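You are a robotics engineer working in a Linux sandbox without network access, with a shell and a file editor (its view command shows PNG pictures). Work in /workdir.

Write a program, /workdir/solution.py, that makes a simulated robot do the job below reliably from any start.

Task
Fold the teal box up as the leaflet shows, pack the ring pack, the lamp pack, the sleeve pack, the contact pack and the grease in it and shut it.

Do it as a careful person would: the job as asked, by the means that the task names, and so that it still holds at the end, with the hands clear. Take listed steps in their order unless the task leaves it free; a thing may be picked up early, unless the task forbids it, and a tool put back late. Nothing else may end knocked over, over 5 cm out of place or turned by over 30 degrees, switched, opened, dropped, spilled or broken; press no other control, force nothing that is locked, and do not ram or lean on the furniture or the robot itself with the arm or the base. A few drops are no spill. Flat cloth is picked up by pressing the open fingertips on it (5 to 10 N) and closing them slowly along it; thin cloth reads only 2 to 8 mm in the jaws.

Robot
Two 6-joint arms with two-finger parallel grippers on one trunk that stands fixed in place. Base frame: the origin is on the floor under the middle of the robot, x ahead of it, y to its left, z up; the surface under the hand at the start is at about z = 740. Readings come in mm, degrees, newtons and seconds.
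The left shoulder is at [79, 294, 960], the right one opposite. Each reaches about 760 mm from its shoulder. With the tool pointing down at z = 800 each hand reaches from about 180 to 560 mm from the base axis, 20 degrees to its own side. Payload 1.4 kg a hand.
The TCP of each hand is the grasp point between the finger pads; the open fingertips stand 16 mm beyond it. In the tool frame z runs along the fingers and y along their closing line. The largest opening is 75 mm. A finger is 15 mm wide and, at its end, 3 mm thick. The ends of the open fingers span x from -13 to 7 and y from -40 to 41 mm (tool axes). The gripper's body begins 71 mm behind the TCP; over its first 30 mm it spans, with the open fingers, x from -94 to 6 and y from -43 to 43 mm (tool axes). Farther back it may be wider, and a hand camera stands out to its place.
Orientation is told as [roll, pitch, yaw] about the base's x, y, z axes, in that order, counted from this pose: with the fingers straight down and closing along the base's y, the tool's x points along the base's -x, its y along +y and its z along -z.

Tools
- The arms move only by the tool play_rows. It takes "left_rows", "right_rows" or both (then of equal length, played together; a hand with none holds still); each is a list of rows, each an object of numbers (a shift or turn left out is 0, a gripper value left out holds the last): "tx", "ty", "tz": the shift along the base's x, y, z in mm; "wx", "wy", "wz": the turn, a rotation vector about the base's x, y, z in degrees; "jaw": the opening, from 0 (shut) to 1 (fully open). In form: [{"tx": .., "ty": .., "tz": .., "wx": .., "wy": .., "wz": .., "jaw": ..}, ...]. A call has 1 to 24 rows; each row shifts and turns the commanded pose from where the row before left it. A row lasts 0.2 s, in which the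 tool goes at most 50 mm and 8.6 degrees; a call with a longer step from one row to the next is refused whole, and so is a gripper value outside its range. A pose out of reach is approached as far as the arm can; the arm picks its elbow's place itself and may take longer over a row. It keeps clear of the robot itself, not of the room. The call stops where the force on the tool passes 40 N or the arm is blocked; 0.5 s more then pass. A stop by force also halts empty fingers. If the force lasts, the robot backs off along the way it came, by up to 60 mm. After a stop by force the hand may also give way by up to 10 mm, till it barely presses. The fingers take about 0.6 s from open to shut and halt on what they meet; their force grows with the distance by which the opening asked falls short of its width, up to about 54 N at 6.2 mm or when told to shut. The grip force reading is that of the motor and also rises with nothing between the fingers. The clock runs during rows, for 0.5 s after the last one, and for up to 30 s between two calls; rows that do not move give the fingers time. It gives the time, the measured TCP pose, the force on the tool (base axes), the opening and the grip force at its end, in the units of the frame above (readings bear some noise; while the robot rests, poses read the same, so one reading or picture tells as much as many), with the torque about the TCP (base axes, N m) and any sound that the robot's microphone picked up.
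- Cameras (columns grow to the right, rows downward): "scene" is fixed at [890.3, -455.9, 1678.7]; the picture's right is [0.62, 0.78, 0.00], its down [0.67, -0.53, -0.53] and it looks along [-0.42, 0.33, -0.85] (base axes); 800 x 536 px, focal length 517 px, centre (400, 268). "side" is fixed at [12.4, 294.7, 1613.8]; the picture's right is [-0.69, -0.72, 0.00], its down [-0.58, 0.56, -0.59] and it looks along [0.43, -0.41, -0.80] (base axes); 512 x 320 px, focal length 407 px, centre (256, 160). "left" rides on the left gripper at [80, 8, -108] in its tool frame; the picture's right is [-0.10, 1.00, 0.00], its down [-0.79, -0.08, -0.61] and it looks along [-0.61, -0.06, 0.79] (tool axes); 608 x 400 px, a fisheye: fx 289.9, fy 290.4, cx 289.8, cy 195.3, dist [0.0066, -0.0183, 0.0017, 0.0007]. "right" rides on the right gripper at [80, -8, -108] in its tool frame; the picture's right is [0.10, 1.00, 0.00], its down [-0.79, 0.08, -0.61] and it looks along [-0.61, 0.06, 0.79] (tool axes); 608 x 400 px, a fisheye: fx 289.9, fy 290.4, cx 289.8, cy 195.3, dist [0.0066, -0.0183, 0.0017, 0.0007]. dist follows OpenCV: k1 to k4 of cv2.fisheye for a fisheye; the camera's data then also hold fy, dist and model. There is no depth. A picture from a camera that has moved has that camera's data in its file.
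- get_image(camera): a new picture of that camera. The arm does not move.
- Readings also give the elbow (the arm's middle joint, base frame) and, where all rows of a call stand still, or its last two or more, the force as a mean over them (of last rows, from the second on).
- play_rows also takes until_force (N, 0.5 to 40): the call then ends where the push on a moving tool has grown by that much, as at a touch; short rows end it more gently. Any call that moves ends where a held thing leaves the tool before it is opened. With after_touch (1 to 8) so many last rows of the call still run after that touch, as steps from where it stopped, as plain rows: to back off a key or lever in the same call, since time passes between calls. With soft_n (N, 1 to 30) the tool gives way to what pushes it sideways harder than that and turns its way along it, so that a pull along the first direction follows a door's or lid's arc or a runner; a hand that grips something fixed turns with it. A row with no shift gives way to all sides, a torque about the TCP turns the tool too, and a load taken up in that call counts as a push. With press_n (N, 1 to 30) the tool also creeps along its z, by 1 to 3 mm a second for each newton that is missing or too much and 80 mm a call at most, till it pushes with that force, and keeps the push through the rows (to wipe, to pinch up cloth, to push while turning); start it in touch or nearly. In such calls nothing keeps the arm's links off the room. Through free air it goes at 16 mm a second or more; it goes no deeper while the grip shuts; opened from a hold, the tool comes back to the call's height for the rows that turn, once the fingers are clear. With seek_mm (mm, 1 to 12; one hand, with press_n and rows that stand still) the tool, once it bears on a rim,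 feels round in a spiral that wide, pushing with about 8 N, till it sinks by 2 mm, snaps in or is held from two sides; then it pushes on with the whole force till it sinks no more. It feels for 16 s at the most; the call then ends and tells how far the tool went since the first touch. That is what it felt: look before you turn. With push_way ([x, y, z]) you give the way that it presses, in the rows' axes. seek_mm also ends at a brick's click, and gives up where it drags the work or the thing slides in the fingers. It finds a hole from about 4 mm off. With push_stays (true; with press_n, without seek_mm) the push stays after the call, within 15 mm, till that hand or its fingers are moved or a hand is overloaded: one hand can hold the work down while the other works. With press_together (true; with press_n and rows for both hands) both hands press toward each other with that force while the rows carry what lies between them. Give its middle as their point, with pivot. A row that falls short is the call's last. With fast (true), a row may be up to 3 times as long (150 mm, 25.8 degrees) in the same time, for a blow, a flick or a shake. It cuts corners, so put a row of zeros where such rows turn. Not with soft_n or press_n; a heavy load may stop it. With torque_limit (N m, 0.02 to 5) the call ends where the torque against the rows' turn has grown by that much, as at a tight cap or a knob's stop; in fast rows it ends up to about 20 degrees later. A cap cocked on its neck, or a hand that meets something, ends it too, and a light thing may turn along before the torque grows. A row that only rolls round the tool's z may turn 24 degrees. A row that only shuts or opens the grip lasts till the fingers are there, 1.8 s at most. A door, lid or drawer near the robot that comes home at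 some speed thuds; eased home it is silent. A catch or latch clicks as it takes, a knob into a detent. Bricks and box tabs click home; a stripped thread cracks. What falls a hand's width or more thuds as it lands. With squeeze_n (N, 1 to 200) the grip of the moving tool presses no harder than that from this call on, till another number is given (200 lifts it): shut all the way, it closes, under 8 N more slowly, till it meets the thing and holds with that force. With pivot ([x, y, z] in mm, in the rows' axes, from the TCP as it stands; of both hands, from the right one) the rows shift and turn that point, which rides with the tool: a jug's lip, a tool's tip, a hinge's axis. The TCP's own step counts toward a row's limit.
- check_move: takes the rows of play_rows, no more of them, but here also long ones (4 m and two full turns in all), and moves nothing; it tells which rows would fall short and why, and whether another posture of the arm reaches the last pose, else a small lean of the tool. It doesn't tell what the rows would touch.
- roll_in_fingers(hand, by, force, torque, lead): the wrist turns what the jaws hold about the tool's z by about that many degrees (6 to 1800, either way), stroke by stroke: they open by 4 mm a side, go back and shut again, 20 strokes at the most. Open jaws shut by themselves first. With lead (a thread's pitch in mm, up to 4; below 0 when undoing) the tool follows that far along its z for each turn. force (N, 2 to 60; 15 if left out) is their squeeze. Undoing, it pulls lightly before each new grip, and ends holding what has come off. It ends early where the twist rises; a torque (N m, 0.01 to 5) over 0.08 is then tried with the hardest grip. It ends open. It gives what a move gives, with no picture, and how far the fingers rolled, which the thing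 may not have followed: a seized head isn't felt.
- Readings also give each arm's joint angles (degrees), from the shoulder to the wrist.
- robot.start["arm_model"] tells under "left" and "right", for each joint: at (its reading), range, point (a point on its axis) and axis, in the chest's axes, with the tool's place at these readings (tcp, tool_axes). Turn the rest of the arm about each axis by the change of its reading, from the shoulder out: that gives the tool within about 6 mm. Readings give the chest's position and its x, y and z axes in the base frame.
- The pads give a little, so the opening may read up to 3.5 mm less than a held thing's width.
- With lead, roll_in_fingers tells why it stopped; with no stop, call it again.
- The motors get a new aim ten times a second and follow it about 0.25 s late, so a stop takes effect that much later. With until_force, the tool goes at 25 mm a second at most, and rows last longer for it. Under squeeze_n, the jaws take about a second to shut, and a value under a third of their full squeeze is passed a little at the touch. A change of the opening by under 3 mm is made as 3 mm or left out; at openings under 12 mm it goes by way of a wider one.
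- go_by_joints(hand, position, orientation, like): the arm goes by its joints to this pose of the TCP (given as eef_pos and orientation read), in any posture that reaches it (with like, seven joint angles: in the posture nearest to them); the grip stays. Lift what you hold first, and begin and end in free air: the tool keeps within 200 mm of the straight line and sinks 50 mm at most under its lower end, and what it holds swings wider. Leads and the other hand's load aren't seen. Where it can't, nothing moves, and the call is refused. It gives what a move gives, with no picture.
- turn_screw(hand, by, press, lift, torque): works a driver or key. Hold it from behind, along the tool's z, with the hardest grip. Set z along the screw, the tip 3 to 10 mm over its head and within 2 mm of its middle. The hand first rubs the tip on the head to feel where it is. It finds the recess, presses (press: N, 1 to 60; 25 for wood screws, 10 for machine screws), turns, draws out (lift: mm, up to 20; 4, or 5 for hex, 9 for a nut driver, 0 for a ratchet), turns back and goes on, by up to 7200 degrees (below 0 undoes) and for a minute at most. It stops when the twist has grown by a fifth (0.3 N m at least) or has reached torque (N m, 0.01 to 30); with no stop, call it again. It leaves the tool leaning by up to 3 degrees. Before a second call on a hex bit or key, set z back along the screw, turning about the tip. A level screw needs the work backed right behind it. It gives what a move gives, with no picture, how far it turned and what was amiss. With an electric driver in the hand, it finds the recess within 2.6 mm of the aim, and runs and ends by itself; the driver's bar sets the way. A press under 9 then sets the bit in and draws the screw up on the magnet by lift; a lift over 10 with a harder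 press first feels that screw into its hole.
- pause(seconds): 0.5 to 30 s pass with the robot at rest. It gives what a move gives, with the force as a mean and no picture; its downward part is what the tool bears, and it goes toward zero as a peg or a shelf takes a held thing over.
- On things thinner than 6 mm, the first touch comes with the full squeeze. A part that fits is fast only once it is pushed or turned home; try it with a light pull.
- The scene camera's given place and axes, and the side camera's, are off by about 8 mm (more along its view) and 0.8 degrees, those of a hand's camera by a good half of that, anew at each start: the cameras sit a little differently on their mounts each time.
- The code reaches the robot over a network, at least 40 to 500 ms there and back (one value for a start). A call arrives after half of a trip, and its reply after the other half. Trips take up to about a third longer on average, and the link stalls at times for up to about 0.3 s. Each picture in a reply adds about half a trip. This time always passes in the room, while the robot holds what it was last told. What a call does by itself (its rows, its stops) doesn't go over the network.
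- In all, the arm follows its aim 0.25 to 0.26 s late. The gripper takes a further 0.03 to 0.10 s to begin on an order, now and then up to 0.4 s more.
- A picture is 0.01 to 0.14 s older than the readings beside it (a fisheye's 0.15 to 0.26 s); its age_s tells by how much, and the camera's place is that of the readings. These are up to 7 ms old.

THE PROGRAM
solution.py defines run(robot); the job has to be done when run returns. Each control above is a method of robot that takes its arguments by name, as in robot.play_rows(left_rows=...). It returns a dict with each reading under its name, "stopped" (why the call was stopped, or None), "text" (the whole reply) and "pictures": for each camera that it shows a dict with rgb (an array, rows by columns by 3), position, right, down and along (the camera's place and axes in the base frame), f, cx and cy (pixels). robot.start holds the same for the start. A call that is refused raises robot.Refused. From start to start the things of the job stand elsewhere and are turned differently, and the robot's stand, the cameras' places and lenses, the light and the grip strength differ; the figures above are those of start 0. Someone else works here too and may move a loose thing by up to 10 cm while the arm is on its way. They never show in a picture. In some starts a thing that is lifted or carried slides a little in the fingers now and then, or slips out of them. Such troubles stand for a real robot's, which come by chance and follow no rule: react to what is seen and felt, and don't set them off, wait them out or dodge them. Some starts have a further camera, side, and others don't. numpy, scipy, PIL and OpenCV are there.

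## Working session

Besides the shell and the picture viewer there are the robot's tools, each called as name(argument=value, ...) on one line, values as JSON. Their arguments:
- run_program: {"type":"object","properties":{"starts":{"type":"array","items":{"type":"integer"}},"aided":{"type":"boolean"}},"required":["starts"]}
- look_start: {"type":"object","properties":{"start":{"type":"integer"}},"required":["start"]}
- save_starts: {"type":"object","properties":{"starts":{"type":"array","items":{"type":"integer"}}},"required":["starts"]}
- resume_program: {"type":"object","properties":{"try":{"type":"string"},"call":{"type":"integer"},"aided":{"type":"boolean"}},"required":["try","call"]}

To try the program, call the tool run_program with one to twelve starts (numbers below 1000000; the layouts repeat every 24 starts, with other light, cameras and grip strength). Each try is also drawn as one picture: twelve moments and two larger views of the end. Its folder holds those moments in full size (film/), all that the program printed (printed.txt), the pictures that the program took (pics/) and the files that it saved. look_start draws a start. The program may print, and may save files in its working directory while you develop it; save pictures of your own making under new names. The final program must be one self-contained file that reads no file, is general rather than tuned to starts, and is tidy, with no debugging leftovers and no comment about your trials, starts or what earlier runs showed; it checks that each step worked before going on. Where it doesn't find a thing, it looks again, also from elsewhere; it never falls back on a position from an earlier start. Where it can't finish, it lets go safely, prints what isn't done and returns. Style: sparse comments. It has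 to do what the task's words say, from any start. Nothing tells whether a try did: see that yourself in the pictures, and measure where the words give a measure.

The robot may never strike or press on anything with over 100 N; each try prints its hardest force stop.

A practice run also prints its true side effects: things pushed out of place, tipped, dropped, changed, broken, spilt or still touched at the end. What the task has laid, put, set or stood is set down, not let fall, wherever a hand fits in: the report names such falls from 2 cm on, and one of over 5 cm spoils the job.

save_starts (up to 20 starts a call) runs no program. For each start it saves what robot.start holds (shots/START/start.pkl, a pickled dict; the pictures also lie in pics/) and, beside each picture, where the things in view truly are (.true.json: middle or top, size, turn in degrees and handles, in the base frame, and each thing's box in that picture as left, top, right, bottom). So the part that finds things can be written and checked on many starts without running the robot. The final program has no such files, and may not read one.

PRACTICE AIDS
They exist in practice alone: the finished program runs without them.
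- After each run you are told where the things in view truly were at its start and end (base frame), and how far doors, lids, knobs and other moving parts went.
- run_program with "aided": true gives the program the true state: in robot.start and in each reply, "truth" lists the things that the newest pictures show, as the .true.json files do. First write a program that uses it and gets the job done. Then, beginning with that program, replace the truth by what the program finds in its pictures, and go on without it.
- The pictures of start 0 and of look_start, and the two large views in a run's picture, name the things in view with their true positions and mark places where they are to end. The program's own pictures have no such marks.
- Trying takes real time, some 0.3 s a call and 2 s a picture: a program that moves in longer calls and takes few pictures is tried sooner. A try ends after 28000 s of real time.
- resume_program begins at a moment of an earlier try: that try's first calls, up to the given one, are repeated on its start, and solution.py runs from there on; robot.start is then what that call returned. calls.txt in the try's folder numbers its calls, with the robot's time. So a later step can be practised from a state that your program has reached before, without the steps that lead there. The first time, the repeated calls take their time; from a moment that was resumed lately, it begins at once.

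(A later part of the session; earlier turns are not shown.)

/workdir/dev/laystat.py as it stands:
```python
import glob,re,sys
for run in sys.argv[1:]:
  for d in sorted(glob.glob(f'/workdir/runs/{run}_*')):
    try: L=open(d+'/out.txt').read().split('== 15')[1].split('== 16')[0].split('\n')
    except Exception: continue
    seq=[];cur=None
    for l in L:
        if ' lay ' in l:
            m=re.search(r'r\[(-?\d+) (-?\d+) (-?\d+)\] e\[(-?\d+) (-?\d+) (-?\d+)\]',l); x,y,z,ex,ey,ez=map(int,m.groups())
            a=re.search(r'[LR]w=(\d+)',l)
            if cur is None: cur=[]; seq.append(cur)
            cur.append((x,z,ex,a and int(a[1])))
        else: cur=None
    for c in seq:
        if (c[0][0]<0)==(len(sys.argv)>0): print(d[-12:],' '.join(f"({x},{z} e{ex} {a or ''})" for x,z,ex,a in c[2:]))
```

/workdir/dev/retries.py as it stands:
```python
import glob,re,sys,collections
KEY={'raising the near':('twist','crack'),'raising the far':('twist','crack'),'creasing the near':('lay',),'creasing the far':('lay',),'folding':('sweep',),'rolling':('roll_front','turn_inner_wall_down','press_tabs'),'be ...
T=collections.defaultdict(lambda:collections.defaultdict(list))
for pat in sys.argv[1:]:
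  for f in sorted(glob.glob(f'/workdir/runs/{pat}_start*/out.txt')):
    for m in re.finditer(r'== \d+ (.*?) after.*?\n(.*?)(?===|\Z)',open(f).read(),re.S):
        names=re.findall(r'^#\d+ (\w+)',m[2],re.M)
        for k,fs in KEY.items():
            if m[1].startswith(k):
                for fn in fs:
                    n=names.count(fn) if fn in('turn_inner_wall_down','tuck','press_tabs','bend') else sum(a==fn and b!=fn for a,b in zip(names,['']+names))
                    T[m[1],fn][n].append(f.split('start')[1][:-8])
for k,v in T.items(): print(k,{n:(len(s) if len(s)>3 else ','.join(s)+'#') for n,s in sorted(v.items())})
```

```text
truly, at the start (base frame, mm): teal box middle [486.0, -191.0, 741.0], turned -171.0 degrees; ring pack middle [522.0, 178.0, 750.0], turned -64.0 degrees; teal box inside top [487.0, -193.0, 743.0], turned -171.0 degrees; lamp pack middle [417.0, 151.0, 751.0], turned 20.0 degrees; sleeve pack middle [271.0, -4.0, 750.0], turned 23.0 degrees; contact pack middle [343.0, 77.0, 749.0], turned -116.0 degrees; grease middle [240.0, 95.0, 750.0], turned -71.0 degrees; teal box right front ear middle [343.0, -99.0, 741.0], turned to -0.0 degrees (shut 90.0, open 0.0); teal box right side middle [360.0, -210.0, 741.0], turned to 0.0 degrees (shut 90.0, open 0.0); green patch plug middle [369.0, 333.0, 745.0], turned -78.0 degrees; teal box front wall middle [469.0, -79.0, 741.0], turned to -0.0 degrees (shut 90.0, open 0.0); teal box wall top middle [465.0, -49.0, 741.0], turned to -0.0 degrees (shut 90.0, open 0.0); teal box inner wall middle [461.0, -20.0, 741.0], turned to -0.0 degrees (shut 90.0, open 0.0); teal box right back ear middle [376.0, -321.0, 741.0], turned to 0.0 degrees (shut 90.0, open 0.0); green patch lead middle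 [252.0, 367.0, 743.0]; teal box back wall middle [503.0, -303.0, 741.0], turned to -0.0 degrees (shut 90.0, open 0.0)
truly, at the end (base frame, mm): teal box middle [410.0, -29.0, 741.0], turned -150.0 degrees; teal box inside top [411.0, -31.0, 743.0], turned -150.0 degrees; sleeve pack middle [446.0, 26.0, 753.0], turned 121.0 degrees; contact pack middle [345.0, -30.0, 752.0], turned 122.0 degrees; grease middle [393.0, -85.0, 754.0], turned -50.0 degrees; green patch plug middle [369.0, 333.0, 745.0], turned -78.0 degrees; green patch lead middle [252.0, 367.0, 743.0]; teal box left front ear middle [432.0, 79.0, 768.0], turned to 89.6 degrees (shut 90.0, open 0.0); teal box wall top middle [369.0, 43.0, 795.0], turned to 86.5 degrees (shut 90.0, open 0.0); teal box front wall middle [367.0, 46.0, 768.0], turned to 89.5 degrees (shut 90.0, open 0.0); teal box inner wall middle [371.0, 40.0, 769.0], turned to 92.7 degrees (shut 90.0, open 0.0); teal box lid flap middle [373.0, 36.0, 771.0], turned to 87.1 degrees (shut 90.0, open 0.0); teal box right front ear middle [306.0, 7.0, 768.0], turned to 89.6 degrees (shut 90.0, open 0.0); teal box right back ear middle [388.0, -137.0, 768.0], turned to 91.3 degrees (shut 90.0, open 0.0); teal box left side middle [498.0, 21.0, 768.0], turned to 89.6 degrees (shut 90.0, open 0.0); teal box left lid wing middle [494.0, 14.0, 773.0], turned to 98.1 degrees (shut 90.0, open 0.0)
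truly, parts that move: teal box right front ear turns from 90 (shut) to 0 (open) degrees: -0 at the start, -28.4 to 139.9 on the way, 89.6 at the end; teal box right side turns from 90 (shut) to 0 (open) degrees: 0 at the start, 0 to 148.6 on the way, 89.6 at the end; teal box front wall turns from 90 (shut) to 0 (open) degrees: -0 at the start, -0.8 to 90.6 on the way, 89.5 at the end; teal box wall top turns from 90 (shut) to 0 (open) degrees: -0 at the start, -0.2 to 97.9 on the way, 86.5 at the end; teal box inner wall turns from 90 (shut) to 0 (open) degrees: -0 at the start, -0 to 110.1 on the way, 92.7 at the end; teal box right back ear turns from 90 (shut) to 0 (open) degrees: 0 at the start, -28.3 to 172 on the way, 91.3 at the end; teal box back wall turns from 90 (shut) to 0 (open) degrees: -0 at the start, -2.7 to 90 on the way, 90 at the end; teal box right lid wing turns from 90 (shut) to 0 (open) degrees: 0 at the start, 0 to 172 on the way, 99.1 at the end

start 385: the program ran to its end; ended at 849 s after 432 calls; force stops 0; side effects: none; picture: runs/084_start385/film.png
truly, at the start (base frame, mm): teal box middle [492.0, -326.0, 741.0], turned -158.0 degrees; ring pack middle [490.0, 82.0, 750.0], turned -93.0 degrees; teal box inside top [493.0, -327.0, 743.0], turned -158.0 degrees; lamp pack middle [319.0, -60.0, 751.0], turned 20.0 degrees; sleeve pack middle [294.0, -198.0, 750.0], turned 125.0 degrees; contact pack middle [575.0, -65.0, 749.0], turned 103.0 degrees; grease middle [383.0, 18.0, 750.0], turned 76.0 degrees; blue patch plug middle [351.0, 425.0, 746.0], turned -78.0 degrees; blue patch lead middle [255.0, 347.0, 743.0]; purple patch plug middle [341.0, 470.0, 746.0], turned -78.0 degrees; blue patch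 plug middle [374.0, 314.0, 746.0], turned -78.0 degrees; green patch plug middle [382.0, 268.0, 745.0], turned -78.0 degrees; teal box right front ear middle [331.0, -271.0, 741.0], turned to -0.0 degrees (shut 90.0, open 0.0); teal box right side middle [374.0, -375.0, 741.0], turned to 0.0 degrees (shut 90.0, open 0.0); teal box front wall middle [449.0, -221.0, 741.0], turned to -0.0 degrees (shut 90.0, open 0.0); teal box wall top middle [438.0, -194.0, 741.0], turned to -0.0 degrees (shut 90.0, open 0.0)
truly, at the end (base frame, mm): teal box middle [402.0, -32.0, 741.0], turned -151.0 degrees; ring pack middle [461.0, -37.0, 753.0], turned 123.0 degrees; teal box inside top [402.0, -33.0, 743.0], turned -151.0 degrees; lamp pack middle [385.0, -7.0, 754.0], turned -61.0 degrees; sleeve pack middle [435.0, 26.0, 753.0], turned 119.0 degrees; grease middle [385.0, -93.0, 754.0], turned 140.0 degrees; blue patch plug middle [374.0, 314.0, 746.0], turned -78.0 degrees; green patch plug middle [382.0, 268.0, 745.0], turned -78.0 degrees; blue patch lead middle [255.0, 347.0, 743.0]; green patch lead middle [287.0, 190.0, 743.0]; blue patch plug middle [351.0, 425.0, 746.0], turned -78.0 degrees; green patch plug middle [405.0, 156.0, 745.0], turned -78.0 degrees; purple patch plug middle [341.0, 470.0, 746.0], turned -78.0 degrees; teal box wall top middle [361.0, 41.0, 795.0], turned to 81.0 degrees (shut 90.0, open 0.0); teal box left front ear middle [424.0, 76.0, 768.0], turned to 89.6 degrees (shut 90.0, open 0.0); teal box front wall middle [360.0, 44.0, 768.0], turned to 89.5 degrees (shut 90.0, open 0.0)
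truly, parts that move: teal box right front ear turns from 90 (shut) to 0 (open) degrees: -0 at the start, -27.5 to 137.1 on the way, 89.6 at the end; teal box right side turns from 90 (shut) to 0 (open) degrees: 0 at the start, 0 to 147.7 on the way, 89.6 at the end; teal box front wall turns from 90 (shut) to 0 (open) degrees: -0 at the start, -0.2 to 90.5 on the way, 89.5 at the end; teal box wall top turns from 90 (shut) to 0 (open) degrees: -0 at the start, -0.6 to 96.9 on the way, 81 at the end; teal box right back ear turns from 90 (shut) to 0 (open) degrees: 0 at the start, -26.5 to 172 on the way, 94.1 at the end; teal box back wall turns from 90 (shut) to 0 (open) degrees: -0 at the start, -3.5 to 90.6 on the way, 90.4 at the end; teal box right lid wing turns from 90 (shut) to 0 (open) degrees: 0 at the start, 0 to 172 on the way, 99.4 at the end; teal box lid turns from 90 (shut) to 0 (open) degrees: 0 at the start, -0.2 to 92.6 on the way, 92.6 at the end

start 387: the program ran to its end; ended at 719 s after 389 calls; force stops 0; side effects: none; picture: runs/084_start387/film.png
truly, at the start (base frame, mm): teal box middle [510.0, -198.0, 741.0], turned 171.0 degrees; ring pack middle [358.0, 11.0, 750.0], turned 146.0 degrees; teal box inside top [510.0, -199.0, 743.0], turned 171.0 degrees; lamp pack middle [629.0, 75.0, 751.0], turned 150.0 degrees; sleeve pack middle [364.0, 187.0, 750.0], turned 18.0 degrees; contact pack middle [528.0, 150.0, 749.0], turned 20.0 degrees; grease middle [388.0, 98.0, 750.0], turned -79.0 degrees; teal box right side middle [384.0, -177.0, 741.0], turned to 0.0 degrees (shut 90.0, open 0.0); teal box right back ear middle [366.0, -288.0, 741.0], turned to 0.0 degrees (shut 90.0, open 0.0); teal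 box right front ear middle [403.0, -66.0, 741.0], turned to -0.0 degrees (shut 90.0, open 0.0); teal box back wall middle [492.0, -309.0, 741.0], turned to -0.0 degrees (shut 90.0, open 0.0); teal box front wall middle [529.0, -86.0, 741.0], turned to -0.0 degrees (shut 90.0, open 0.0); teal box right lid wing middle [358.0, -400.0, 741.0], turned to 0.0 degrees (shut 90.0, open 0.0); teal box wall top middle [534.0, -57.0, 741.0], turned to -0.0 degrees (shut 90.0, open 0.0); teal box inner wall middle [539.0, -28.0, 741.0], turned to -0.0 degrees (shut 90.0, open 0.0); teal box lid middle [474.0, -416.0, 741.0], turned to 0.0 degrees (shut 90.0, open 0.0)
truly, at the end (base frame, mm): teal box middle [410.0, -30.0, 741.0], turned -149.0 degrees; ring pack middle [471.0, -36.0, 753.0], turned 121.0 degrees; teal box inside top [411.0, -31.0, 743.0], turned -149.0 degrees; lamp pack middle [398.0, -9.0, 754.0], turned 122.0 degrees; sleeve pack middle [444.0, 27.0, 753.0], turned -58.0 degrees; contact pack middle [347.0, -32.0, 752.0], turned -58.0 degrees; green patch lead middle [323.0, 367.0, 743.0]; green patch plug middle [440.0, 333.0, 745.0], turned -78.0 degrees; green patch plug middle [417.0, 445.0, 745.0], turned -78.0 degrees; blue patch plug middle [410.0, 490.0, 746.0], turned -78.0 degrees; teal box left front ear middle [430.0, 79.0, 768.0], turned to 89.6 degrees (shut 90.0, open 0.0); teal box wall top middle [368.0, 42.0, 795.0], turned to 79.8 degrees (shut 90.0, open 0.0); blue patch lead middle [290.0, 524.0, 743.0]; teal box front wall middle [366.0, 45.0, 768.0], turned to 89.6 degrees (shut 90.0, open 0.0); teal box inner wall middle [370.0, 39.0, 770.0], turned to 99.3 degrees (shut 90.0, open 0.0); teal box lid flap middle [372.0, 35.0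, 769.0], turned to 86.6 degrees (shut 90.0, open 0.0)
truly, parts that move: teal box right side turns from 90 (shut) to 0 (open) degrees: 0 at the start, -0.1 to 147.6 on the way, 89.7 at the end; teal box right back ear turns from 90 (shut) to 0 (open) degrees: 0 at the start, -26.4 to 172 on the way, 93.9 at the end; teal box right front ear turns from 90 (shut) to 0 (open) degrees: -0 at the start, -27.3 to 138.8 on the way, 89.6 at the end; teal box back wall turns from 90 (shut) to 0 (open) degrees: -0 at the start, -2.5 to 89.6 on the way, 89.5 at the end; teal box front wall turns from 90 (shut) to 0 (open) degrees: -0 at the start, -0.7 to 90.6 on the way, 89.6 at the end; teal box right lid wing turns from 90 (shut) to 0 (open) degrees: 0 at the start, 0 to 170.5 on the way, 96.3 at the end; teal box wall top turns from 90 (shut) to 0 (open) degrees: -0 at the start, -0.2 to 98.3 on the way, 79.8 at the end; teal box inner wall turns from 90 (shut) to 0 (open) degrees: -0 at the start, -0 to 109.7 on the way, 99.3 at the end

start 388: the program ran to its end; ended at 746 s after 395 calls; force stops 0; side effects: none; picture: runs/084_start388/film.png
truly, at the start (base frame, mm): teal box middle [544.0, -224.0, 741.0], turned 170.0 degrees; ring pack middle [470.0, 199.0, 750.0], turned -7.0 degrees; teal box inside top [544.0, -226.0, 743.0], turned 170.0 degrees; lamp pack middle [321.0, 186.0, 751.0], turned -155.0 degrees; sleeve pack middle [352.0, 17.0, 750.0], turned -120.0 degrees; contact pack middle [481.0, 57.0, 749.0], turned 138.0 degrees; grease middle [588.0, 247.0, 750.0], turned 46.0 degrees; teal box right front ear middle [438.0, -90.0, 741.0], turned to -0.0 degrees (shut 90.0, open 0.0); green patch plug middle [440.0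, 333.0, 745.0], turned -78.0 degrees; teal box right side middle [418.0, -201.0, 741.0], turned to 0.0 degrees (shut 90.0, open 0.0); green patch lead middle [323.0, 367.0, 743.0]; teal box right back ear middle [398.0, -312.0, 741.0], turned to 0.0 degrees (shut 90.0, open 0.0); teal box front wall middle [564.0, -112.0, 741.0], turned to -0.0 degrees (shut 90.0, open 0.0); green patch plug middle [417.0, 445.0, 745.0], turned -78.0 degrees; teal box wall top middle [569.0, -83.0, 741.0], turned to -0.0 degrees (shut 90.0, open 0.0); teal box inner wall middle [574.0, -54.0, 741.0], turned to -0.0 degrees (shut 90.0, open 0.0)
truly, at the end (base frame, mm): teal box middle [410.0, -36.0, 741.0], turned -151.0 degrees; ring pack middle [475.0, -46.0, 753.0], turned -62.0 degrees; lamp pack middle [398.0, -9.0, 754.0], turned 120.0 degrees; grease middle [393.0, -95.0, 754.0], turned 5.0 degrees; green patch lead middle [323.0, 367.0, 743.0]; green patch plug middle [440.0, 333.0, 745.0], turned -78.0 degrees; green patch plug middle [417.0, 445.0, 745.0], turned -78.0 degrees; blue patch plug middle [410.0, 490.0, 746.0], turned -78.0 degrees; teal box left front ear middle [433.0, 72.0, 768.0], turned to 89.6 degrees (shut 90.0, open 0.0); teal box wall top middle [370.0, 38.0, 795.0], turned to 80.9 degrees (shut 90.0, open 0.0); blue patch lead middle [290.0, 524.0, 743.0]; teal box front wall middle [368.0, 40.0, 768.0], turned to 89.5 degrees (shut 90.0, open 0.0); teal box inner wall middle [371.0, 34.0, 770.0], turned to 98.2 degrees (shut 90.0, open 0.0); teal box lid flap middle [374.0, 30.0, 770.0], turned to 86.9 degrees (shut 90.0, open 0.0); teal box right back ear middle [386.0, -143.0, 768.0], turned to 91.7 degrees (shut 90.0, open 0.0); teal box right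 front ear middle [306.0, 3.0, 768.0], turned to 89.6 degrees (shut 90.0, open 0.0)
truly, parts that move: teal box right front ear turns from 90 (shut) to 0 (open) degrees: -0 at the start, -28.7 to 137.3 on the way, 89.6 at the end; teal box right side turns from 90 (shut) to 0 (open) degrees: 0 at the start, -0.1 to 148.5 on the way, 89.6 at the end; teal box right back ear turns from 90 (shut) to 0 (open) degrees: 0 at the start, -28.1 to 172 on the way, 91.7 at the end; teal box front wall turns from 90 (shut) to 0 (open) degrees: -0 at the start, -0.1 to 90.6 on the way, 89.5 at the end; teal box wall top turns from 90 (shut) to 0 (open) degrees: -0 at the start, -0.1 to 96.9 on the way, 80.9 at the end; teal box inner wall turns from 90 (shut) to 0 (open) degrees: -0 at the start, -0 to 109.9 on the way, 98.2 at the end; teal box right lid wing turns from 90 (shut) to 0 (open) degrees: 0 at the start, 0 to 172 on the way, 97.8 at the end; teal box back wall turns from 90 (shut) to 0 (open) degrees: -0 at the start, -2.4 to 90.6 on the way, 89.9 at the end

start 390: the program ran to its end; ended at 843 s after 440 calls; force stops 0; side effects: none; picture: runs/084_start390/film.png
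truly, at the start (base frame, mm): teal box middle [528.0, -286.0, 741.0], turned 162.0 degrees; ring pack middle [369.0, -65.0, 750.0], turned 51.0 degrees; teal box inside top [528.0, -287.0, 743.0], turned 162.0 degrees; lamp pack middle [593.0, -9.0, 751.0], turned -178.0 degrees; sleeve pack middle [512.0, 82.0, 750.0], turned -125.0 degrees; contact pack middle [311.0, 108.0, 749.0], turned 90.0 degrees; grease middle [466.0, -10.0, 750.0], turned 24.0 degrees; teal box right side middle [406.0, -246.0, 741.0], turned to 0.0 degrees (shut 90.0, open 0.0); teal box right front ear middle [441.0, -139.0, 741.0], turned to -0.0 degrees (shut 90.0, open 0.0); blue patch lead middle [290.0, 383.0, 743.0]; teal box right back ear middle [372.0, -354.0, 741.0], turned to 0.0 degrees (shut 90.0, open 0.0); blue patch plug middle [387.0, 461.0, 746.0], turned -78.0 degrees; purple patch plug middle [376.0, 505.0, 746.0], turned -78.0 degrees; blue patch plug middle [410.0, 349.0, 746.0], turned -78.0 degrees; teal box front wall middle [563.0, -178.0, 741.0], turned to -0.0 degrees (shut 90.0, open 0.0); green patch plug middle [417.0, 303.0, 745.0], turned -78.0 degrees
truly, at the end (base frame, mm): teal box middle [405.0, -31.0, 741.0], turned -151.0 degrees; ring pack middle [465.0, -36.0, 753.0], turned -60.0 degrees; teal box inside top [406.0, -33.0, 743.0], turned -151.0 degrees; lamp pack middle [390.0, -1.0, 754.0], turned 120.0 degrees; sleeve pack middle [442.0, 26.0, 753.0], turned 120.0 degrees; contact pack middle [343.0, -31.0, 752.0], turned 120.0 degrees; grease middle [387.0, -85.0, 754.0], turned 131.0 degrees; green patch plug middle [417.0, 303.0, 745.0], turned -78.0 degrees; green patch lead middle [323.0, 226.0, 743.0]; blue patch plug middle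 [410.0, 349.0, 746.0], turned -78.0 degrees; blue patch lead middle [290.0, 383.0, 743.0]; green patch plug middle [440.0, 192.0, 745.0], turned -78.0 degrees; blue patch plug middle [387.0, 461.0, 746.0], turned -78.0 degrees; teal box left front ear middle [428.0, 77.0, 768.0], turned to 89.6 degrees (shut 90.0, open 0.0); teal box wall top middle [365.0, 42.0, 795.0], turned to 82.3 degrees (shut 90.0, open 0.0); teal box front wall middle [363.0, 44.0, 768.0], turned to 89.5 degrees (shut 90.0, open 0.0)
truly, parts that move: teal box right side turns from 90 (shut) to 0 (open) degrees: 0 at the start, 0 to 147.9 on the way, 89.6 at the end; teal box right front ear turns from 90 (shut) to 0 (open) degrees: -0 at the start, -27.8 to 138.1 on the way, 89.6 at the end; teal box right back ear turns from 90 (shut) to 0 (open) degrees: 0 at the start, -27 to 172 on the way, 94.1 at the end; teal box front wall turns from 90 (shut) to 0 (open) degrees: -0 at the start, -0.3 to 90.5 on the way, 89.5 at the end; teal box right lid wing turns from 90 (shut) to 0 (open) degrees: 0 at the start, 0 to 172 on the way, 97.4 at the end; teal box back wall turns from 90 (shut) to 0 (open) degrees: -0 at the start, -2.6 to 90.6 on the way, 90.2 at the end; teal box lid turns from 90 (shut) to 0 (open) degrees: 0 at the start, -3.3 to 92.8 on the way, 92.8 at the end; teal box lid flap turns from 90 (shut) to 0 (open) degrees: 0 at the start, 0 to 133.1 on the way, 87.1 at the end

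start 396: the program ran to its end; ended at 773 s after 408 calls; force stops 0; side effects: none; picture: runs/084_start396/film.png
truly, at the start (base frame, mm): teal box middle [509.0, -169.0, 741.0], turned -177.0 degrees; ring pack middle [564.0, 109.0, 750.0], turned -139.0 degrees; teal box inside top [509.0, -171.0, 743.0], turned -177.0 degrees; lamp pack middle [689.0, 244.0, 751.0], turned 37.0 degrees; sleeve pack middle [465.0, 229.0, 750.0], turned 2.0 degrees; contact pack middle [306.0, 65.0, 749.0], turned 174.0 degrees; grease middle [407.0, 95.0, 750.0], turned -74.0 degrees; teal box right side middle [381.0, -174.0, 741.0], turned to 0.0 degrees (shut 90.0, open 0.0); teal box right front ear middle [376.0, -62.0, 741.0], turned to -0.0 degrees (shut 90.0, open 0.0); teal box right back ear middle [386.0, -287.0, 741.0], turned to 0.0 degrees (shut 90.0, open 0.0); teal box front wall middle [504.0, -56.0, 741.0], turned to -0.0 degrees (shut 90.0, open 0.0); teal box wall top middle [503.0, -26.0, 741.0], turned to -0.0 degrees (shut 90.0, open 0.0); teal box back wall middle [514.0, -282.0, 741.0], turned to -0.0 degrees (shut 90.0, open 0.0); teal box inner wall middle [502.0, 3.0, 741.0], turned to -0.0 degrees (shut 90.0, open 0.0); green patch plug middle [405.0, 369.0, 745.0], turned -78.0 degrees; teal box right lid wing middle [401.0, -398.0, 741.0], turned to 0.0 degrees (shut 90.0, open 0.0)
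truly, at the end (base frame, mm): teal box middle [412.0, -23.0, 741.0], turned -149.0 degrees; ring pack middle [474.0, -27.0, 753.0], turned 122.0 degrees; teal box inside top [413.0, -25.0, 743.0], turned -149.0 degrees; lamp pack middle [398.0, 1.0, 754.0], turned -57.0 degrees; sleeve pack middle [444.0, 35.0, 753.0], turned -59.0 degrees; contact pack middle [346.0, -25.0, 752.0], turned 125.0 degrees; green patch plug middle [405.0, 369.0, 745.0], turned -78.0 degrees; green patch lead middle [287.0, 403.0, 743.0]; green patch plug middle [382.0, 480.0, 745.0], turned -78.0 degrees; teal box wall top middle [369.0, 48.0, 795.0], turned to 85.1 degrees (shut 90.0, open 0.0); blue patch plug middle [374.0, 526.0, 746.0], turned -78.0 degrees; teal box front wall middle [367.0, 51.0, 768.0], turned to 89.5 degrees (shut 90.0, open 0.0); teal box inner wall middle [371.0, 45.0, 769.0], turned to 94.1 degrees (shut 90.0, open 0.0); teal box lid flap middle [373.0, 41.0, 772.0], turned to 87.4 degrees (shut 90.0, open 0.0); blue patch lead middle [255.0, 559.0, 743.0]; teal box right front ear middle [307.0, 11.0, 768.0], turned to 89.6 degrees (shut 90.0, open 0.0)
truly, parts that move: teal box right side turns from 90 (shut) to 0 (open) degrees: 0 at the start, 0 to 148.3 on the way, 89.7 at the end; teal box right front ear turns from 90 (shut) to 0 (open) degrees: -0 at the start, -28.3 to 139.1 on the way, 89.6 at the end; teal box right back ear turns from 90 (shut) to 0 (open) degrees: 0 at the start, -27.8 to 172 on the way, 94 at the end; teal box front wall turns from 90 (shut) to 0 (open) degrees: -0 at the start, -0.2 to 90.6 on the way, 89.5 at the end; teal box wall top turns from 90 (shut) to 0 (open) degrees: -0 at the start, -0.2 to 98.3 on the way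, 85.1 at the end; teal box back wall turns from 90 (shut) to 0 (open) degrees: -0 at the start, -2.8 to 90.6 on the way, 90.6 at the end; teal box inner wall turns from 90 (shut) to 0 (open) degrees: -0 at the start, -0 to 109.5 on the way, 94.1 at the end; teal box right lid wing turns from 90 (shut) to 0 (open) degrees: 0 at the start, 0 to 172 on the way, 99.3 at the end

start 399: the program ran to its end; ended at 860 s after 413 calls; force stops 0; side effects: none; picture: runs/084_start399/film.png
truly, at the start (base frame, mm): teal box middle [499.0, -259.0, 741.0], turned -180.0 degrees; ring pack middle [597.0, -6.0, 750.0], turned 24.0 degrees; teal box inside top [499.0, -261.0, 743.0], turned -180.0 degrees; lamp pack middle [647.0, 90.0, 751.0], turned 167.0 degrees; sleeve pack middle [483.0, 88.0, 750.0], turned 42.0 degrees; contact pack middle [269.0, 0.0, 749.0], turned 45.0 degrees; grease middle [314.0, 134.0, 750.0], turned 101.0 degrees; teal box right front ear middle [370.0, -147.0, 741.0], turned to -0.0 degrees (shut 90.0, open 0.0); teal box right side middle [371.0, -260.0, 741.0], turned to 0.0 degrees (shut 90.0, open 0.0); green patch plug middle [405.0, 227.0, 745.0], turned -78.0 degrees; green patch lead middle [287.0, 261.0, 743.0]; teal box wall top middle [498.0, -116.0, 741.0], turned to -0.0 degrees (shut 90.0, open 0.0); teal box inner wall middle [498.0, -86.0, 741.0], turned to -0.0 degrees (shut 90.0, open 0.0); teal box front wall middle [498.0, -146.0, 741.0], turned to -0.0 degrees (shut 90.0, open 0.0); green patch plug middle [382.0, 339.0, 745.0], turned -78.0 degrees; teal box right back ear middle [372.0, -373.0, 741.0], turned to 0.0 degrees (shut 90.0, open 0.0)
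truly, at the end (base frame, mm): teal box middle [409.0, -31.0, 741.0], turned -151.0 degrees; ring pack middle [473.0, -40.0, 753.0], turned -60.0 degrees; lamp pack middle [398.0, -10.0, 754.0], turned 119.0 degrees; sleeve pack middle [444.0, 26.0, 753.0], turned -61.0 degrees; contact pack middle [344.0, -32.0, 752.0], turned -61.0 degrees; grease middle [389.0, -85.0, 754.0], turned 160.0 degrees; green patch plug middle [382.0, 339.0, 745.0], turned -78.0 degrees; green patch lead middle [287.0, 261.0, 743.0]; blue patch plug middle [374.0, 384.0, 746.0], turned -78.0 degrees; green patch plug middle [405.0, 227.0, 745.0], turned -78.0 degrees; blue patch lead middle [255.0, 418.0, 743.0]; teal box wall top middle [369.0, 42.0, 795.0], turned to 79.5 degrees (shut 90.0, open 0.0); teal box left front ear middle [432.0, 77.0, 768.0], turned to 89.6 degrees (shut 90.0, open 0.0); teal box front wall middle [367.0, 45.0, 768.0], turned to 89.6 degrees (shut 90.0, open 0.0); teal box inner wall middle [371.0, 39.0, 770.0], turned to 99.6 degrees (shut 90.0, open 0.0); teal box lid flap middle [373.0, 35.0, 771.0], turned to 87.4 degrees (shut 90.0, open 0.0)
truly, parts that move: teal box right front ear turns from 90 (shut) to 0 (open) degrees: -0 at the start, -24 to 141 on the way, 89.6 at the end; teal box right side turns from 90 (shut) to 0 (open) degrees: 0 at the start, 0 to 146.5 on the way, 89.7 at the end; teal box wall top turns from 90 (shut) to 0 (open) degrees: -0 at the start, -0.1 to 97.4 on the way, 79.5 at the end; teal box inner wall turns from 90 (shut) to 0 (open) degrees: -0 at the start, -0 to 110.2 on the way, 99.6 at the end; teal box front wall turns from 90 (shut) to 0 (open) degrees: -0 at the start, -0.2 to 90.5 on the way, 89.6 at the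 end; teal box right back ear turns from 90 (shut) to 0 (open) degrees: 0 at the start, -22.6 to 172 on the way, 94.4 at the end; teal box right lid wing turns from 90 (shut) to 0 (open) degrees: 0 at the start, 0 to 172 on the way, 98 at the end; teal box back wall turns from 90 (shut) to 0 (open) degrees: -0 at the start, -2.7 to 90.6 on the way, 90.5 at the end

start 402: the program ran to its end; ended at 738 s after 407 calls; force stops 0; side effects: none; picture: runs/084_start402/film.png
truly, at the start (base frame, mm): teal box middle [506.0, -183.0, 741.0], turned -157.0 degrees; ring pack middle [388.0, 179.0, 750.0], turned -68.0 degrees; teal box inside top [506.0, -185.0, 743.0], turned -157.0 degrees; lamp pack middle [520.0, 99.0, 751.0], turned -173.0 degrees; sleeve pack middle [394.0, 67.0, 750.0], turned 46.0 degrees; contact pack middle [625.0, 222.0, 749.0], turned 28.0 degrees; grease middle [278.0, 76.0, 750.0], turned 1.0 degrees; teal box right front ear middle [344.0, -129.0, 741.0], turned to -0.0 degrees (shut 90.0, open 0.0); teal box right side middle [387.0, -233.0, 741.0], turned to 0.0 degrees (shut 90.0, open 0.0); teal box wall top middle [450.0, -51.0, 741.0], turned to -0.0 degrees (shut 90.0, open 0.0); teal box inner wall middle [439.0, -24.0, 741.0], turned to -0.0 degrees (shut 90.0, open 0.0); teal box front wall middle [462.0, -79.0, 741.0], turned to -0.0 degrees (shut 90.0, open 0.0); green patch plug middle [405.0, 298.0, 745.0], turned -78.0 degrees; green patch lead middle [287.0, 332.0, 743.0]; teal box right back ear middle [431.0, -336.0, 741.0], turned to 0.0 degrees (shut 90.0, open 0.0); teal box left front ear middle [580.0, -30.0, 741.0], turned to -0.0 degrees (shut 90.0, open 0.0)
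truly, at the end (base frame, mm): teal box middle [401.0, -30.0, 741.0], turned -152.0 degrees; ring pack middle [464.0, -44.0, 753.0], turned -61.0 degrees; lamp pack middle [388.0, -7.0, 754.0], turned 119.0 degrees; sleeve pack middle [435.0, 27.0, 753.0], turned 119.0 degrees; contact pack middle [340.0, -31.0, 752.0], turned -61.0 degrees; grease middle [382.0, -84.0, 754.0], turned 64.0 degrees; green patch lead middle [287.0, 332.0, 743.0]; green patch plug middle [405.0, 298.0, 745.0], turned -78.0 degrees; green patch plug middle [382.0, 410.0, 745.0], turned -78.0 degrees; blue patch plug middle [374.0, 455.0, 746.0], turned -78.0 degrees; blue patch lead middle [255.0, 489.0, 743.0]; teal box wall top middle [361.0, 43.0, 795.0], turned to 79.9 degrees (shut 90.0, open 0.0); teal box left front ear middle [425.0, 77.0, 768.0], turned to 89.6 degrees (shut 90.0, open 0.0); teal box front wall middle [360.0, 46.0, 768.0], turned to 89.6 degrees (shut 90.0, open 0.0); teal box inner wall middle [363.0, 40.0, 770.0], turned to 99.2 degrees (shut 90.0, open 0.0); teal box lid flap middle [365.0, 36.0, 770.0], turned to 86.9 degrees (shut 90.0, open 0.0)
truly, parts that move: teal box right front ear turns from 90 (shut) to 0 (open) degrees: -0 at the start, -21.5 to 138.1 on the way, 89.6 at the end; teal box right side turns from 90 (shut) to 0 (open) degrees: 0 at the start, 0 to 145.5 on the way, 89.6 at the end; teal box wall top turns from 90 (shut) to 0 (open) degrees: -0 at the start, -0.1 to 97.2 on the way, 79.9 at the end; teal box inner wall turns from 90 (shut) to 0 (open) degrees: -0 at the start, -0 to 109.5 on the way, 99.2 at the end; teal box front wall turns from 90 (shut) to 0 (open) degrees: -0 at the start, -0.1 to 90.5 on the way, 89.6 at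 the end; teal box right back ear turns from 90 (shut) to 0 (open) degrees: 0 at the start, -20 to 172 on the way, 93.8 at the end; teal box left front ear turns from 90 (shut) to 0 (open) degrees: -0 at the start, -2.7 to 118.7 on the way, 89.6 at the end; teal box right lid wing turns from 90 (shut) to 0 (open) degrees: 0 at the start, 0 to 172 on the way, 98.7 at the end

start 407: the program ran to its end; ended at 705 s after 394 calls; force stops 0; side effects: none; picture: runs/084_start407/film.png
truly, at the start (base frame, mm): teal box middle [524.0, -259.0, 741.0], turned -159.0 degrees; ring pack middle [572.0, 129.0, 750.0], turned -44.0 degrees; teal box inside top [524.0, -260.0, 743.0], turned -159.0 degrees; lamp pack middle [429.0, 34.0, 751.0], turned -78.0 degrees; sleeve pack middle [474.0, 209.0, 750.0], turned -60.0 degrees; contact pack middle [358.0, 97.0, 749.0], turned -143.0 degrees; grease middle [261.0, 178.0, 750.0], turned -34.0 degrees; blue patch plug middle [351.0, 567.0, 746.0], turned -78.0 degrees; blue patch plug middle [374.0, 455.0, 746.0], turned -78.0 degrees; purple patch plug middle [341.0, 611.0, 746.0], turned -78.0 degrees; blue patch lead middle [255.0, 489.0, 743.0]; green patch plug middle [382.0, 410.0, 745.0], turned -78.0 degrees; teal box right front ear middle [364.0, -200.0, 741.0], turned to -0.0 degrees (shut 90.0, open 0.0); green patch lead middle [287.0, 332.0, 743.0]; teal box inner wall middle [462.0, -98.0, 741.0], turned to -0.0 degrees (shut 90.0, open 0.0); teal box wall top middle [472.0, -125.0, 741.0], turned to -0.0 degrees (shut 90.0, open 0.0)
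truly, at the end (base frame, mm): teal box middle [415.0, -26.0, 741.0], turned -148.0 degrees; ring pack middle [475.0, -29.0, 753.0], turned -58.0 degrees; teal box inside top [416.0, -28.0, 743.0], turned -148.0 degrees; lamp pack middle [397.0, -3.0, 754.0], turned -58.0 degrees; contact pack middle [349.0, -29.0, 752.0], turned 123.0 degrees; grease middle [395.0, -81.0, 754.0], turned -12.0 degrees; green patch lead middle [287.0, 332.0, 743.0]; green patch plug middle [405.0, 298.0, 745.0], turned -78.0 degrees; green patch plug middle [382.0, 410.0, 745.0], turned -78.0 degrees; blue patch plug middle [374.0, 455.0, 746.0], turned -78.0 degrees; blue patch lead middle [255.0, 489.0, 743.0]; teal box left front ear middle [433.0, 83.0, 768.0], turned to 89.6 degrees (shut 90.0, open 0.0); teal box wall top middle [371.0, 45.0, 795.0], turned to 86.1 degrees (shut 90.0, open 0.0); teal box front wall middle [369.0, 48.0, 768.0], turned to 89.5 degrees (shut 90.0, open 0.0); teal box inner wall middle [373.0, 42.0, 769.0], turned to 93.2 degrees (shut 90.0, open 0.0); teal box lid flap middle [375.0, 38.0, 770.0], turned to 86.9 degrees (shut 90.0, open 0.0)
truly, parts that move: teal box right front ear turns from 90 (shut) to 0 (open) degrees: -0 at the start, -27.1 to 140.4 on the way, 89.6 at the end; teal box inner wall turns from 90 (shut) to 0 (open) degrees: -0 at the start, -0 to 109.9 on the way, 93.2 at the end; teal box wall top turns from 90 (shut) to 0 (open) degrees: -0 at the start, -0.2 to 96.8 on the way, 86.1 at the end; teal box right side turns from 90 (shut) to 0 (open) degrees: 0 at the start, -0.1 to 147.8 on the way, 89.7 at the end; teal box right back ear turns from 90 (shut) to 0 (open) degrees: 0 at the start, -26.9 to 172 on the way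, 93.8 at the end; teal box right lid wing turns from 90 (shut) to 0 (open) degrees: 0 at the start, 0 to 172 on the way, 98.9 at the end; teal box back wall turns from 90 (shut) to 0 (open) degrees: -0 at the start, -8.2 to 90.1 on the way, 90.1 at the end; teal box front wall turns from 90 (shut) to 0 (open) degrees: -0 at the start, -0 to 90.5 on the way, 89.5 at the end
```

```bash
cd /workdir; for d in runs/084_*; do echo "-- $d"; grep -h "^[a-zA-Z].*\|BAD\|STOP" $d/out.txt | grep -v ^edge | cut -c1-200; done; python3 dev/laystat.py 084; python3 dev/retries.py 084
```

```text
-- runs/084_start344
DONE real 51.53615648746491
-- runs/084_start345
#344 carry_to t=671 STOP stopped in row 1 (left hand): the held thing left the tool; the comman l[-146 -304 93] e[-192 -344 2] F[-3 2 0] o23/0 | gr=383,313,751
DONE real 49.687539045015974
-- runs/084_start370
DONE real 50.150292285283406
-- runs/084_start379
creasing the far side: a pose was out of reach
DONE real 59.49892820119858
-- runs/084_start385
DONE real 52.71901597181956
-- runs/084_start387
DONE real 46.213471102714536
-- runs/084_start388
DONE real 48.15455371141434
-- runs/084_start390
DONE real 52.26717057625453
-- runs/084_start396
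#167 turn_inner_wall_down t=330 STOP stopped in row 4 (left hand): the held thing left the tool; the comman l[31 -69 37] e[1 9 29] F[-3 7 0] o36/3 | 438,-204,188 I=29 LFe=90
DONE real 49.54471822579702
-- runs/084_start399
DONE real 53.77043393850327
-- runs/084_start402
DONE real 48.88358750740687
-- runs/084_start407
DONE real 46.969327767690025
084_start344 (-87,31 e-5 121) (-84,33 e-8 122) (-73,22 e-5 144) (-66,5 e4 172) (-131,97 e1 99)
084_start345 (-89,33 e-7 121) (-85,35 e-10 122) (-72,23 e-4 148) (-66,8 e3 172) (-131,98 e1 99)
084_start370 (-87,30 e-4 121) (-85,31 e-8 122) (-76,23 e-7 134) (-74,24 e-9 138) (-65,5 e3 172) (-130,97 e2 98)
084_start379 (-87,28 e-5 120) (-84,30 e-7 121) (-78,22 e-9 132) (-75,24 e-13 135) (-66,6 e1 172) (-133,96 e-1 99)
084_start385 (-86,28 e-4 121) (-85,31 e-7 ) (-79,25 e-10 129) (-74,25 e-12 136) (-66,7 e1 172) (-131,97 e1 99)
084_start387 (-85,32 e-3 121) (-76,23 e-4 139) (-73,24 e-5 ) (-64,5 e5 172) (-130,100 e2 98)
084_start388 (-86,30 e-4 120) (-85,30 e-7 121) (-76,21 e-6 139) (-73,23 e-8 ) (-66,5 e3 172) (-130,98 e2 98)
084_start390 (-86,29 e-4 121) (-84,30 e-6 ) (-77,23 e-7 135) (-74,23 e-10 139) (-66,5 e2 172) (-131,98 e1 98)
084_start396 (-85,27 e-3 121) (-84,28 e-6 ) (-78,23 e-8 133) (-74,22 e-11 139) (-67,5 e1 172) (-129,94 e3 98)
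084_start399 (-86,30 e-4 121) (-85,30 e-7 122) (-78,25 e-9 131) (-73,24 e-10 138) (-64,6 e3 172) (-132,96 e0 99)
084_start402 (-86,30 e-3 120) (-85,31 e-7 121) (-79,24 e-9 131) (-74,25 e-12 137) (-65,7 e2 172) (-131,98 e1 98)
084_start407 (-85,29 e-2 121) (-78,24 e-6 133) (-75,25 e-9 138) (-66,7 e3 172) (-131,96 e1 98)
('clearing the table', 'take_up') {0: '344#', 1: '345#', 2: 4, 3: '370#', 4: '379,399#', 5: '385,390,402#'}
('clearing the table', 'hunt') {0: 12}
('raising the near side', 'twist') {1: 12}
('raising the near side', 'crack') {1: 10, 2: '370,399#'}
('raising the far side', 'twist') {1: 12}
('raising the far side', 'crack') {1: 11, 2: '344#'}
('creasing the near side', 'lay') {1: 12}
('creasing the far side', 'lay') {1: 12}
('folding the far back ear', 'sweep') {1: 11, 2: '407#'}
('folding the near back ear', 'sweep') {1: 12}
('folding the far front ear', 'sweep') {1: 12}
('folding the near front ear', 'sweep') {1: 12}
('rolling the front wall over', 'roll_front') {2: 12}
('rolling the front wall over', 'turn_inner_wall_down') {5: '387,388,390#', 6: '345,370,385#', 7: 5, 8: '396#'}
('rolling the front wall over', 'press_tabs') {6: 12}
('bending the near wing', 'bend') {8: 12}
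('bending the near wing', 'slide') {1: 12}
('bending the flap', 'bend') {8: 12}
('bending the flap', 'slide') {1: 12}
('bending the far wing', 'bend') {8: 12}
('bending the far wing', 'slide') {1: 12}
('creasing the wings', 'lay') {2: 12}
('raising the back wall', 'raise_back') {1: 12}
('raising the back wall', 'slide') {1: 12}
('packing the ring pack', 'take_up') {1: 12}
('packing the ring pack', 'carry_to') {1: 12}
('packing the ring pack', 'hunt') {0: 12}
('packing the ring pack', 'fetch') {0: 12}
('packing the lamp pack', 'take_up') {1: 11, 2: '396#'}
('packing the lamp pack', 'carry_to') {1: 11, 2: '396#'}
('packing the lamp pack', 'hunt') {0: 11, 2: '379#'}
('packing the lamp pack', 'fetch') {0: 11, 2: '379#'}
('packing the sleeve pack', 'take_up') {1: 12}
('packing the sleeve pack', 'carry_to') {1: 12}
('packing the sleeve pack', 'hunt') {0: 12}
('packing the sleeve pack', 'fetch') {0: 12}
('packing the contact pack', 'take_up') {1: 12}
('packing the contact pack', 'carry_to') {1: 12}
('packing the contact pack', 'hunt') {0: 12}
('packing the contact pack', 'fetch') {0: 12}
('packing the grease', 'take_up') {1: 10, 2: '379#', 3: '345#'}
('packing the grease', 'carry_to') {1: 11, 2: '345#'}
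('packing the grease', 'hunt') {0: 11, 1: '345#'}
('packing the grease', 'fetch') {0: 12}
('shutting the lid', 'tuck') {8: '407#', 9: 8, 10: '344,370,390#'}
```

```bash
cd /workdir; awk '/^== 5/{f=1} /^== 6/{f=0} f' runs/084_start379/out.txt | cut -c1-190; echo; awk '/^== 18/{f=1} /^== 19/{f=0} f' runs/084_start379/out.txt | cut -c1-190; echo; awk '/^== 21/{f=1} /^== 22/{f=0} f' runs/084_start345/out.txt | cut -c1-190
```

```text
== 5 creasing the far side after #134 real 16
#135 look t=292 r[13 40 176] e[1 1 1] F[-6 0 1] o0/40 | 
 fit right ok 154/5 e[-1.5 -2.2 0.3] RBe:0/-10
#137 lay t=296 r[-148 -4 99] e[-2 -4 3] F[13 1 -1] o0/40 | 
#138 lay t=298 r[-127 -1 34] e[-11 -1 2] F[-6 0 1] o0/41 | L=76
#139 lay t=301 r[-91 -3 32] e[-5 -3 1] F[-13 0 -2] o0/40 | L=114
#140 lay t=302 r[-91 -2 32] e[-10 -2 0] F[-7 -1 0] o0/40 | 
#141 lay t=303 r[-89 -2 33] e[-13 -2 1] F[-7 0 0] o0/40 | 439,-200,189 L=115
#142 lay t=305 r[-78 -1 27] e[-14 -1 4] F[-1 0 2] o0/40 | LFe=0 L=135
#143 lay t=306 r[-78 -1 27] e[-18 -1 4] F[-12 1 1] o0/40 | LFe=-1
#144 lay t=307 ['right hand out of reach, approached as far as the arm can: row 1 (row 1: the arm would meet the other arm; sho'] r[-77 -1 26] e[-23 -1 4] F[-6 0 2] o0/41 | LBe=-2 LFe=-2 L=1
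creasing the far side: a pose was out of reach
#145 let_go t=308 ['left hand out of reach, approached as far as the arm can: row 1 (row 1: the arm would meet the other arm; shor'] l[4 -169 2] e[0 0 0] F[0 0 17] o0/43 | 
#146 let_go t=310 r[-77 -1 27] e[0 0 0] F[-7 -1 1] o0/40 | 
#147 let_go t=313 r[-16 0 85] e[53 1 -25] F[-1 0 -2] o14/0 | 430,-201,187 R=86 LBe=-1 LFe=-3 L=80
#148 rise t=315 ['left hand out of reach, approached as far as the arm can: row 5 (row 5: the arm would meet the other arm; shor'] l[51 -232 28] e[45 -62 -82] F[-5 5 -2] o0/43 | 418,-182,189
#149 park t=318 r[222 197 169] e[50 5 -21] F[-3 0 0] o14/0 | 
#150 restate t=319 | 
#151 look t=321 r[69 123 176] e[0 1 1] F[-1 1 1] o14/0 | Lid=4
 fit right ok 169/1 e[-1.3 -2.4 0. ] RBe:0/-10
#153 park t=324 r[152 212 188] e[0 -2 -2] F[0 -1 -1] o14/0 | 
#154 rise t=326 l[32 -213 108] e[0 -2 -2] F[-1 -1 -2] o0/43 | 
#155 look t=328 l[48 -117 173] e[-3 -3 -2] F[0 0 -1] o0/43 | 
 fit left ok 255/9 e[-3.8 -2.7 0.3] RBe:1/-10
#157 park t=331 l[1 -493 192] e[-3 -1 2] F[-6 2 0] o0/43 | 

== 18 packing the lamp pack after #336 real 49
#337 look t=766 l[22 -110 175] e[-2 -3 0] F[-1 2 1] o75/0 | 
 fit left ok 177/8 e[-1.9 -1.8 -0.5] T:72/80
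#339 fetch t=771 l[-286 34 72] e[0 -2 5] F[7 -8 0] o0/43 | Flap=68
#340 fetch t=777 l[-229 -30 21] e[2 -5 -91] F[-3 3 -2] o0/44 | la=591,107,751 sl=572,163,750
#341 fetch t=780 l[-232 -29 109] e[-2 -4 -3] F[5 -4 -1] o0/43 | 
#342 hunt t=784 l[-162 -106 173] e[-3 -1 -2] F[-1 0 -1] o75/0 | 
  find lamp pack (array([590., 108.,  91.]), array([-1,  1,  7]))
#344 hunt t=787 l[-192 -126 178] e[-2 -2 3] F[7 -7 -3] o75/0 | 
  find sleeve pack (array([569., 166.,  34.]), array([-3,  3,  1]))
#346 hunt t=789 l[-112 -136 176] e[-2 -2 1] F[-1 2 2] o75/0 | 
  find grease (array([503., 123.,  -1.]), array([-3,  2,  0]))
#348 look t=792 l[23 -107 174] e[-1 0 -1] F[-1 3 0] o75/0 | 
 fit left ok 178/8 e[-1.7 -1.8 -0.4] T:72/80
#350 fetch t=797 l[-226 -31 73] e[0 -3 6] F[2 -1 3] o0/39 | 
#351 fetch t=803 l[-173 -92 31] e[-2 -3 -81] F[4 -2 0] o0/40 | la=513,135,751 sl=557,183,750 gr=468,125,751
#352 fetch t=805 l[-173 -92 111] e[-1 -2 -1] F[0 0 -4] o0/40 | 
#353 hunt t=810 l[-126 -144 180] e[-2 -1 5] F[4 -5 -3] o75/0 | 
  find lamp pack (array([512., 136.,  89.]), array([-1,  1,  2]))
#355 hunt t=812 l[-186 -137 179] e[0 -2 4] F[2 -2 -1] o75/0 | 
  find sleeve pack (array([554., 187.,  -5.]), array([-3,  4, -1]))
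#357 hunt t=815 l[-113 -138 177] e[0 -3 2] F[-2 1 1] o75/0 | 
  find grease (array([465., 126., -15.]), array([-3,  1,  0]))
#359 look t=818 l[24 -109 178] e[0 -2 3] F[0 2 0] o75/0 | 
 fit left ok 176/8 e[-1.5 -1.4 -0.4] T:72/80
#361 take_up t=823 l[-173 -89 94] e[-1 -1 4] F[6 -10 -2] o75/0 | 
#362 take_up t=825 l[-174 -88 44] e[-2 0 6] F[0 0 0] o75/0 | 
  find lamp pack (array([509., 134.,  85.]), array([-4, -1, -2]))
#364 take_up t=828 l[-172 -88 40] e[-3 -1 6] F[0 0 1] o75/0 | 
#365 take_up t=829 l[-170 -87 19] e[-2 0 3] F[-2 2 2] o75/0 | 
#366 take_up t=830 l[-170 -87 18] e[-1 0 11] F[-1 0 5] o75/0 | 
#367 take_up t=832 l[-170 -87 17] e[-2 0 18] F[-2 2 10] o75/0 | 
#368 take_up t=836 l[-171 -85 13] e[-3 2 14] F[0 0 7] o38/16 | la=515,136,751 gr=467,125,751
#369 carry_to t=838 l[-173 -87 96] e[-2 -2 -3] F[3 -6 -2] o38/16 | la=515,136,833t1 sl=557,184,750 gr=456,128,751
#370 carry_to t=843 l[-2 -35 97] e[-3 -4 -1] F[1 -1 -1] o38/16 | la=392,8,827t3
#371 carry_to t=845 l[-2 -32 47] e[-3 -1 5] F[0 0 1] o38/17 | la=394,6,777t3
#372 carry_to t=847 l[0 -31 23] e[-1 0 9] F[0 -2 4] o38/17 | la=393,5,754
#373 carry_to t=850 l[2 -34 98] e[2 -2 -7] F[-1 1 -1] o49/0 | 
#374 pack t=852 l[20 -65 179] e[-3 1 1] F[-1 2 1] o75/0 | 
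  find lamp pack (array([394.,   1., 119.]), array([ 1, -4,  0]))

== 21 packing the grease after #333 real 44
#334 look t=657 l[23 -110 176] e[-1 -3 1] F[-1 3 0] o75/0 | 
 fit left ok 158/0 e[-0.8 -1.6 0.3] T:71/82
#336 take_up t=659 l[-148 -305 94] e[-2 -2 4] F[0 0 1] o75/0 | 
#337 take_up t=661 l[-149 -306 42] e[-3 -3 4] F[-1 0 1] o75/0 | 
  find grease (array([383., 314., -20.]), array([-2,  4,  0]))
#339 take_up t=662 l[-148 -308 38] e[-2 -3 4] F[-1 0 1] o75/0 | 
#340 take_up t=664 l[-145 -304 16] e[0 1 0] F[-1 0 2] o75/0 | 
#341 take_up t=664 l[-145 -305 7] e[1 0 0] F[-1 0 1] o75/0 | 
#342 take_up t=668 l[-145 -304 6] e[1 1 -1] F[-1 1 1] o48/17 | gr=381,309,751
#343 carry_to t=669 l[-144 -308 91] e[1 -4 -1] F[1 1 -3] o45/0 | gr=378,311,756t5
#344 carry_to t=671 STOP stopped in row 1 (left hand): the held thing left the tool; the comman l[-146 -304 93] e[-192 -344 2] F[-3 2 0] o23/0 | gr=383,313,751
#345 carry_to t=673 l[-146 -303 109] e[0 1 4] F[0 0 3] o0/45 | 
#346 pack t=676 l[61 -29 178] e[0 2 0] F[1 0 0] o75/0 | 
  find grease NONE
#348 hunt t=680 l[-114 -320 175] e[0 -1 0] F[3 0 -1] o75/0 | 
  find grease (array([380., 315.,  34.]), array([-3,  2,  0]))
#350 look t=682 l[26 -109 175] e[2 -2 0] F[1 -1 -1] o75/0 | 
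 fit left ok 161/0 e[-1. -1.1 0.3] T:71/82
#352 take_up t=685 l[-145 -307 91] e[-2 0 1] F[0 1 -1] o75/0 | 
#353 take_up t=687 l[-144 -307 40] e[0 0 2] F[1 -1 1] o75/0 | gr=464,359,751
  find grease (array([454., 356.,  -5.]), array([-10,  -3,   0]))
#355 rise t=688 l[-143 -308 106] e[1 -1 -4] F[4 -1 -2] o75/0 | 
#356 take_up t=694 l[-225 -306 91] e[3 2 1] F[4 -2 1] o75/0 | 
#357 take_up t=695 l[-228 -307 41] e[0 1 3] F[0 0 0] o75/0 | 
  find grease (array([463., 363.,  -9.]), array([-1,  4,  0]))
#359 take_up t=697 l[-240 -308 36] e[0 2 2] F[2 -1 0] o75/0 | Lid=3
#360 take_up t=698 l[-239 -311 17] e[0 -1 1] F[6 -2 2] o75/0 | 
#361 take_up t=699 l[-240 -310 8] e[0 0 1] F[-1 1 1] o75/0 | 
#362 take_up t=702 l[-238 -311 7] e[1 -1 0] F[0 1 0] o48/16 | gr=462,359,751
#363 carry_to t=704 l[-234 -310 87] e[5 0 -5] F[0 0 -4] o48/17 | gr=458,358,831
#364 carry_to t=708 l[47 39 93] e[1 -1 1] F[3 -11 -2] o48/16 | gr=375,-77,834
#365 carry_to t=709 l[46 40 39] e[0 0 4] F[2 -8 0] o48/17 | gr=376,-78,781
#366 carry_to t=711 l[47 40 12] e[1 0 4] F[0 0 2] o48/17 | gr=376,-78,754
#367 carry_to t=713 l[47 40 95] e[0 0 -10] F[0 0 -2] o58/0 | 
#368 pack t=715 l[61 -28 175] e[1 4 -3] F[1 2 1] o75/0 | 
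  find grease (array([375., -82., -14.]), array([-1, -4,  0]))
```

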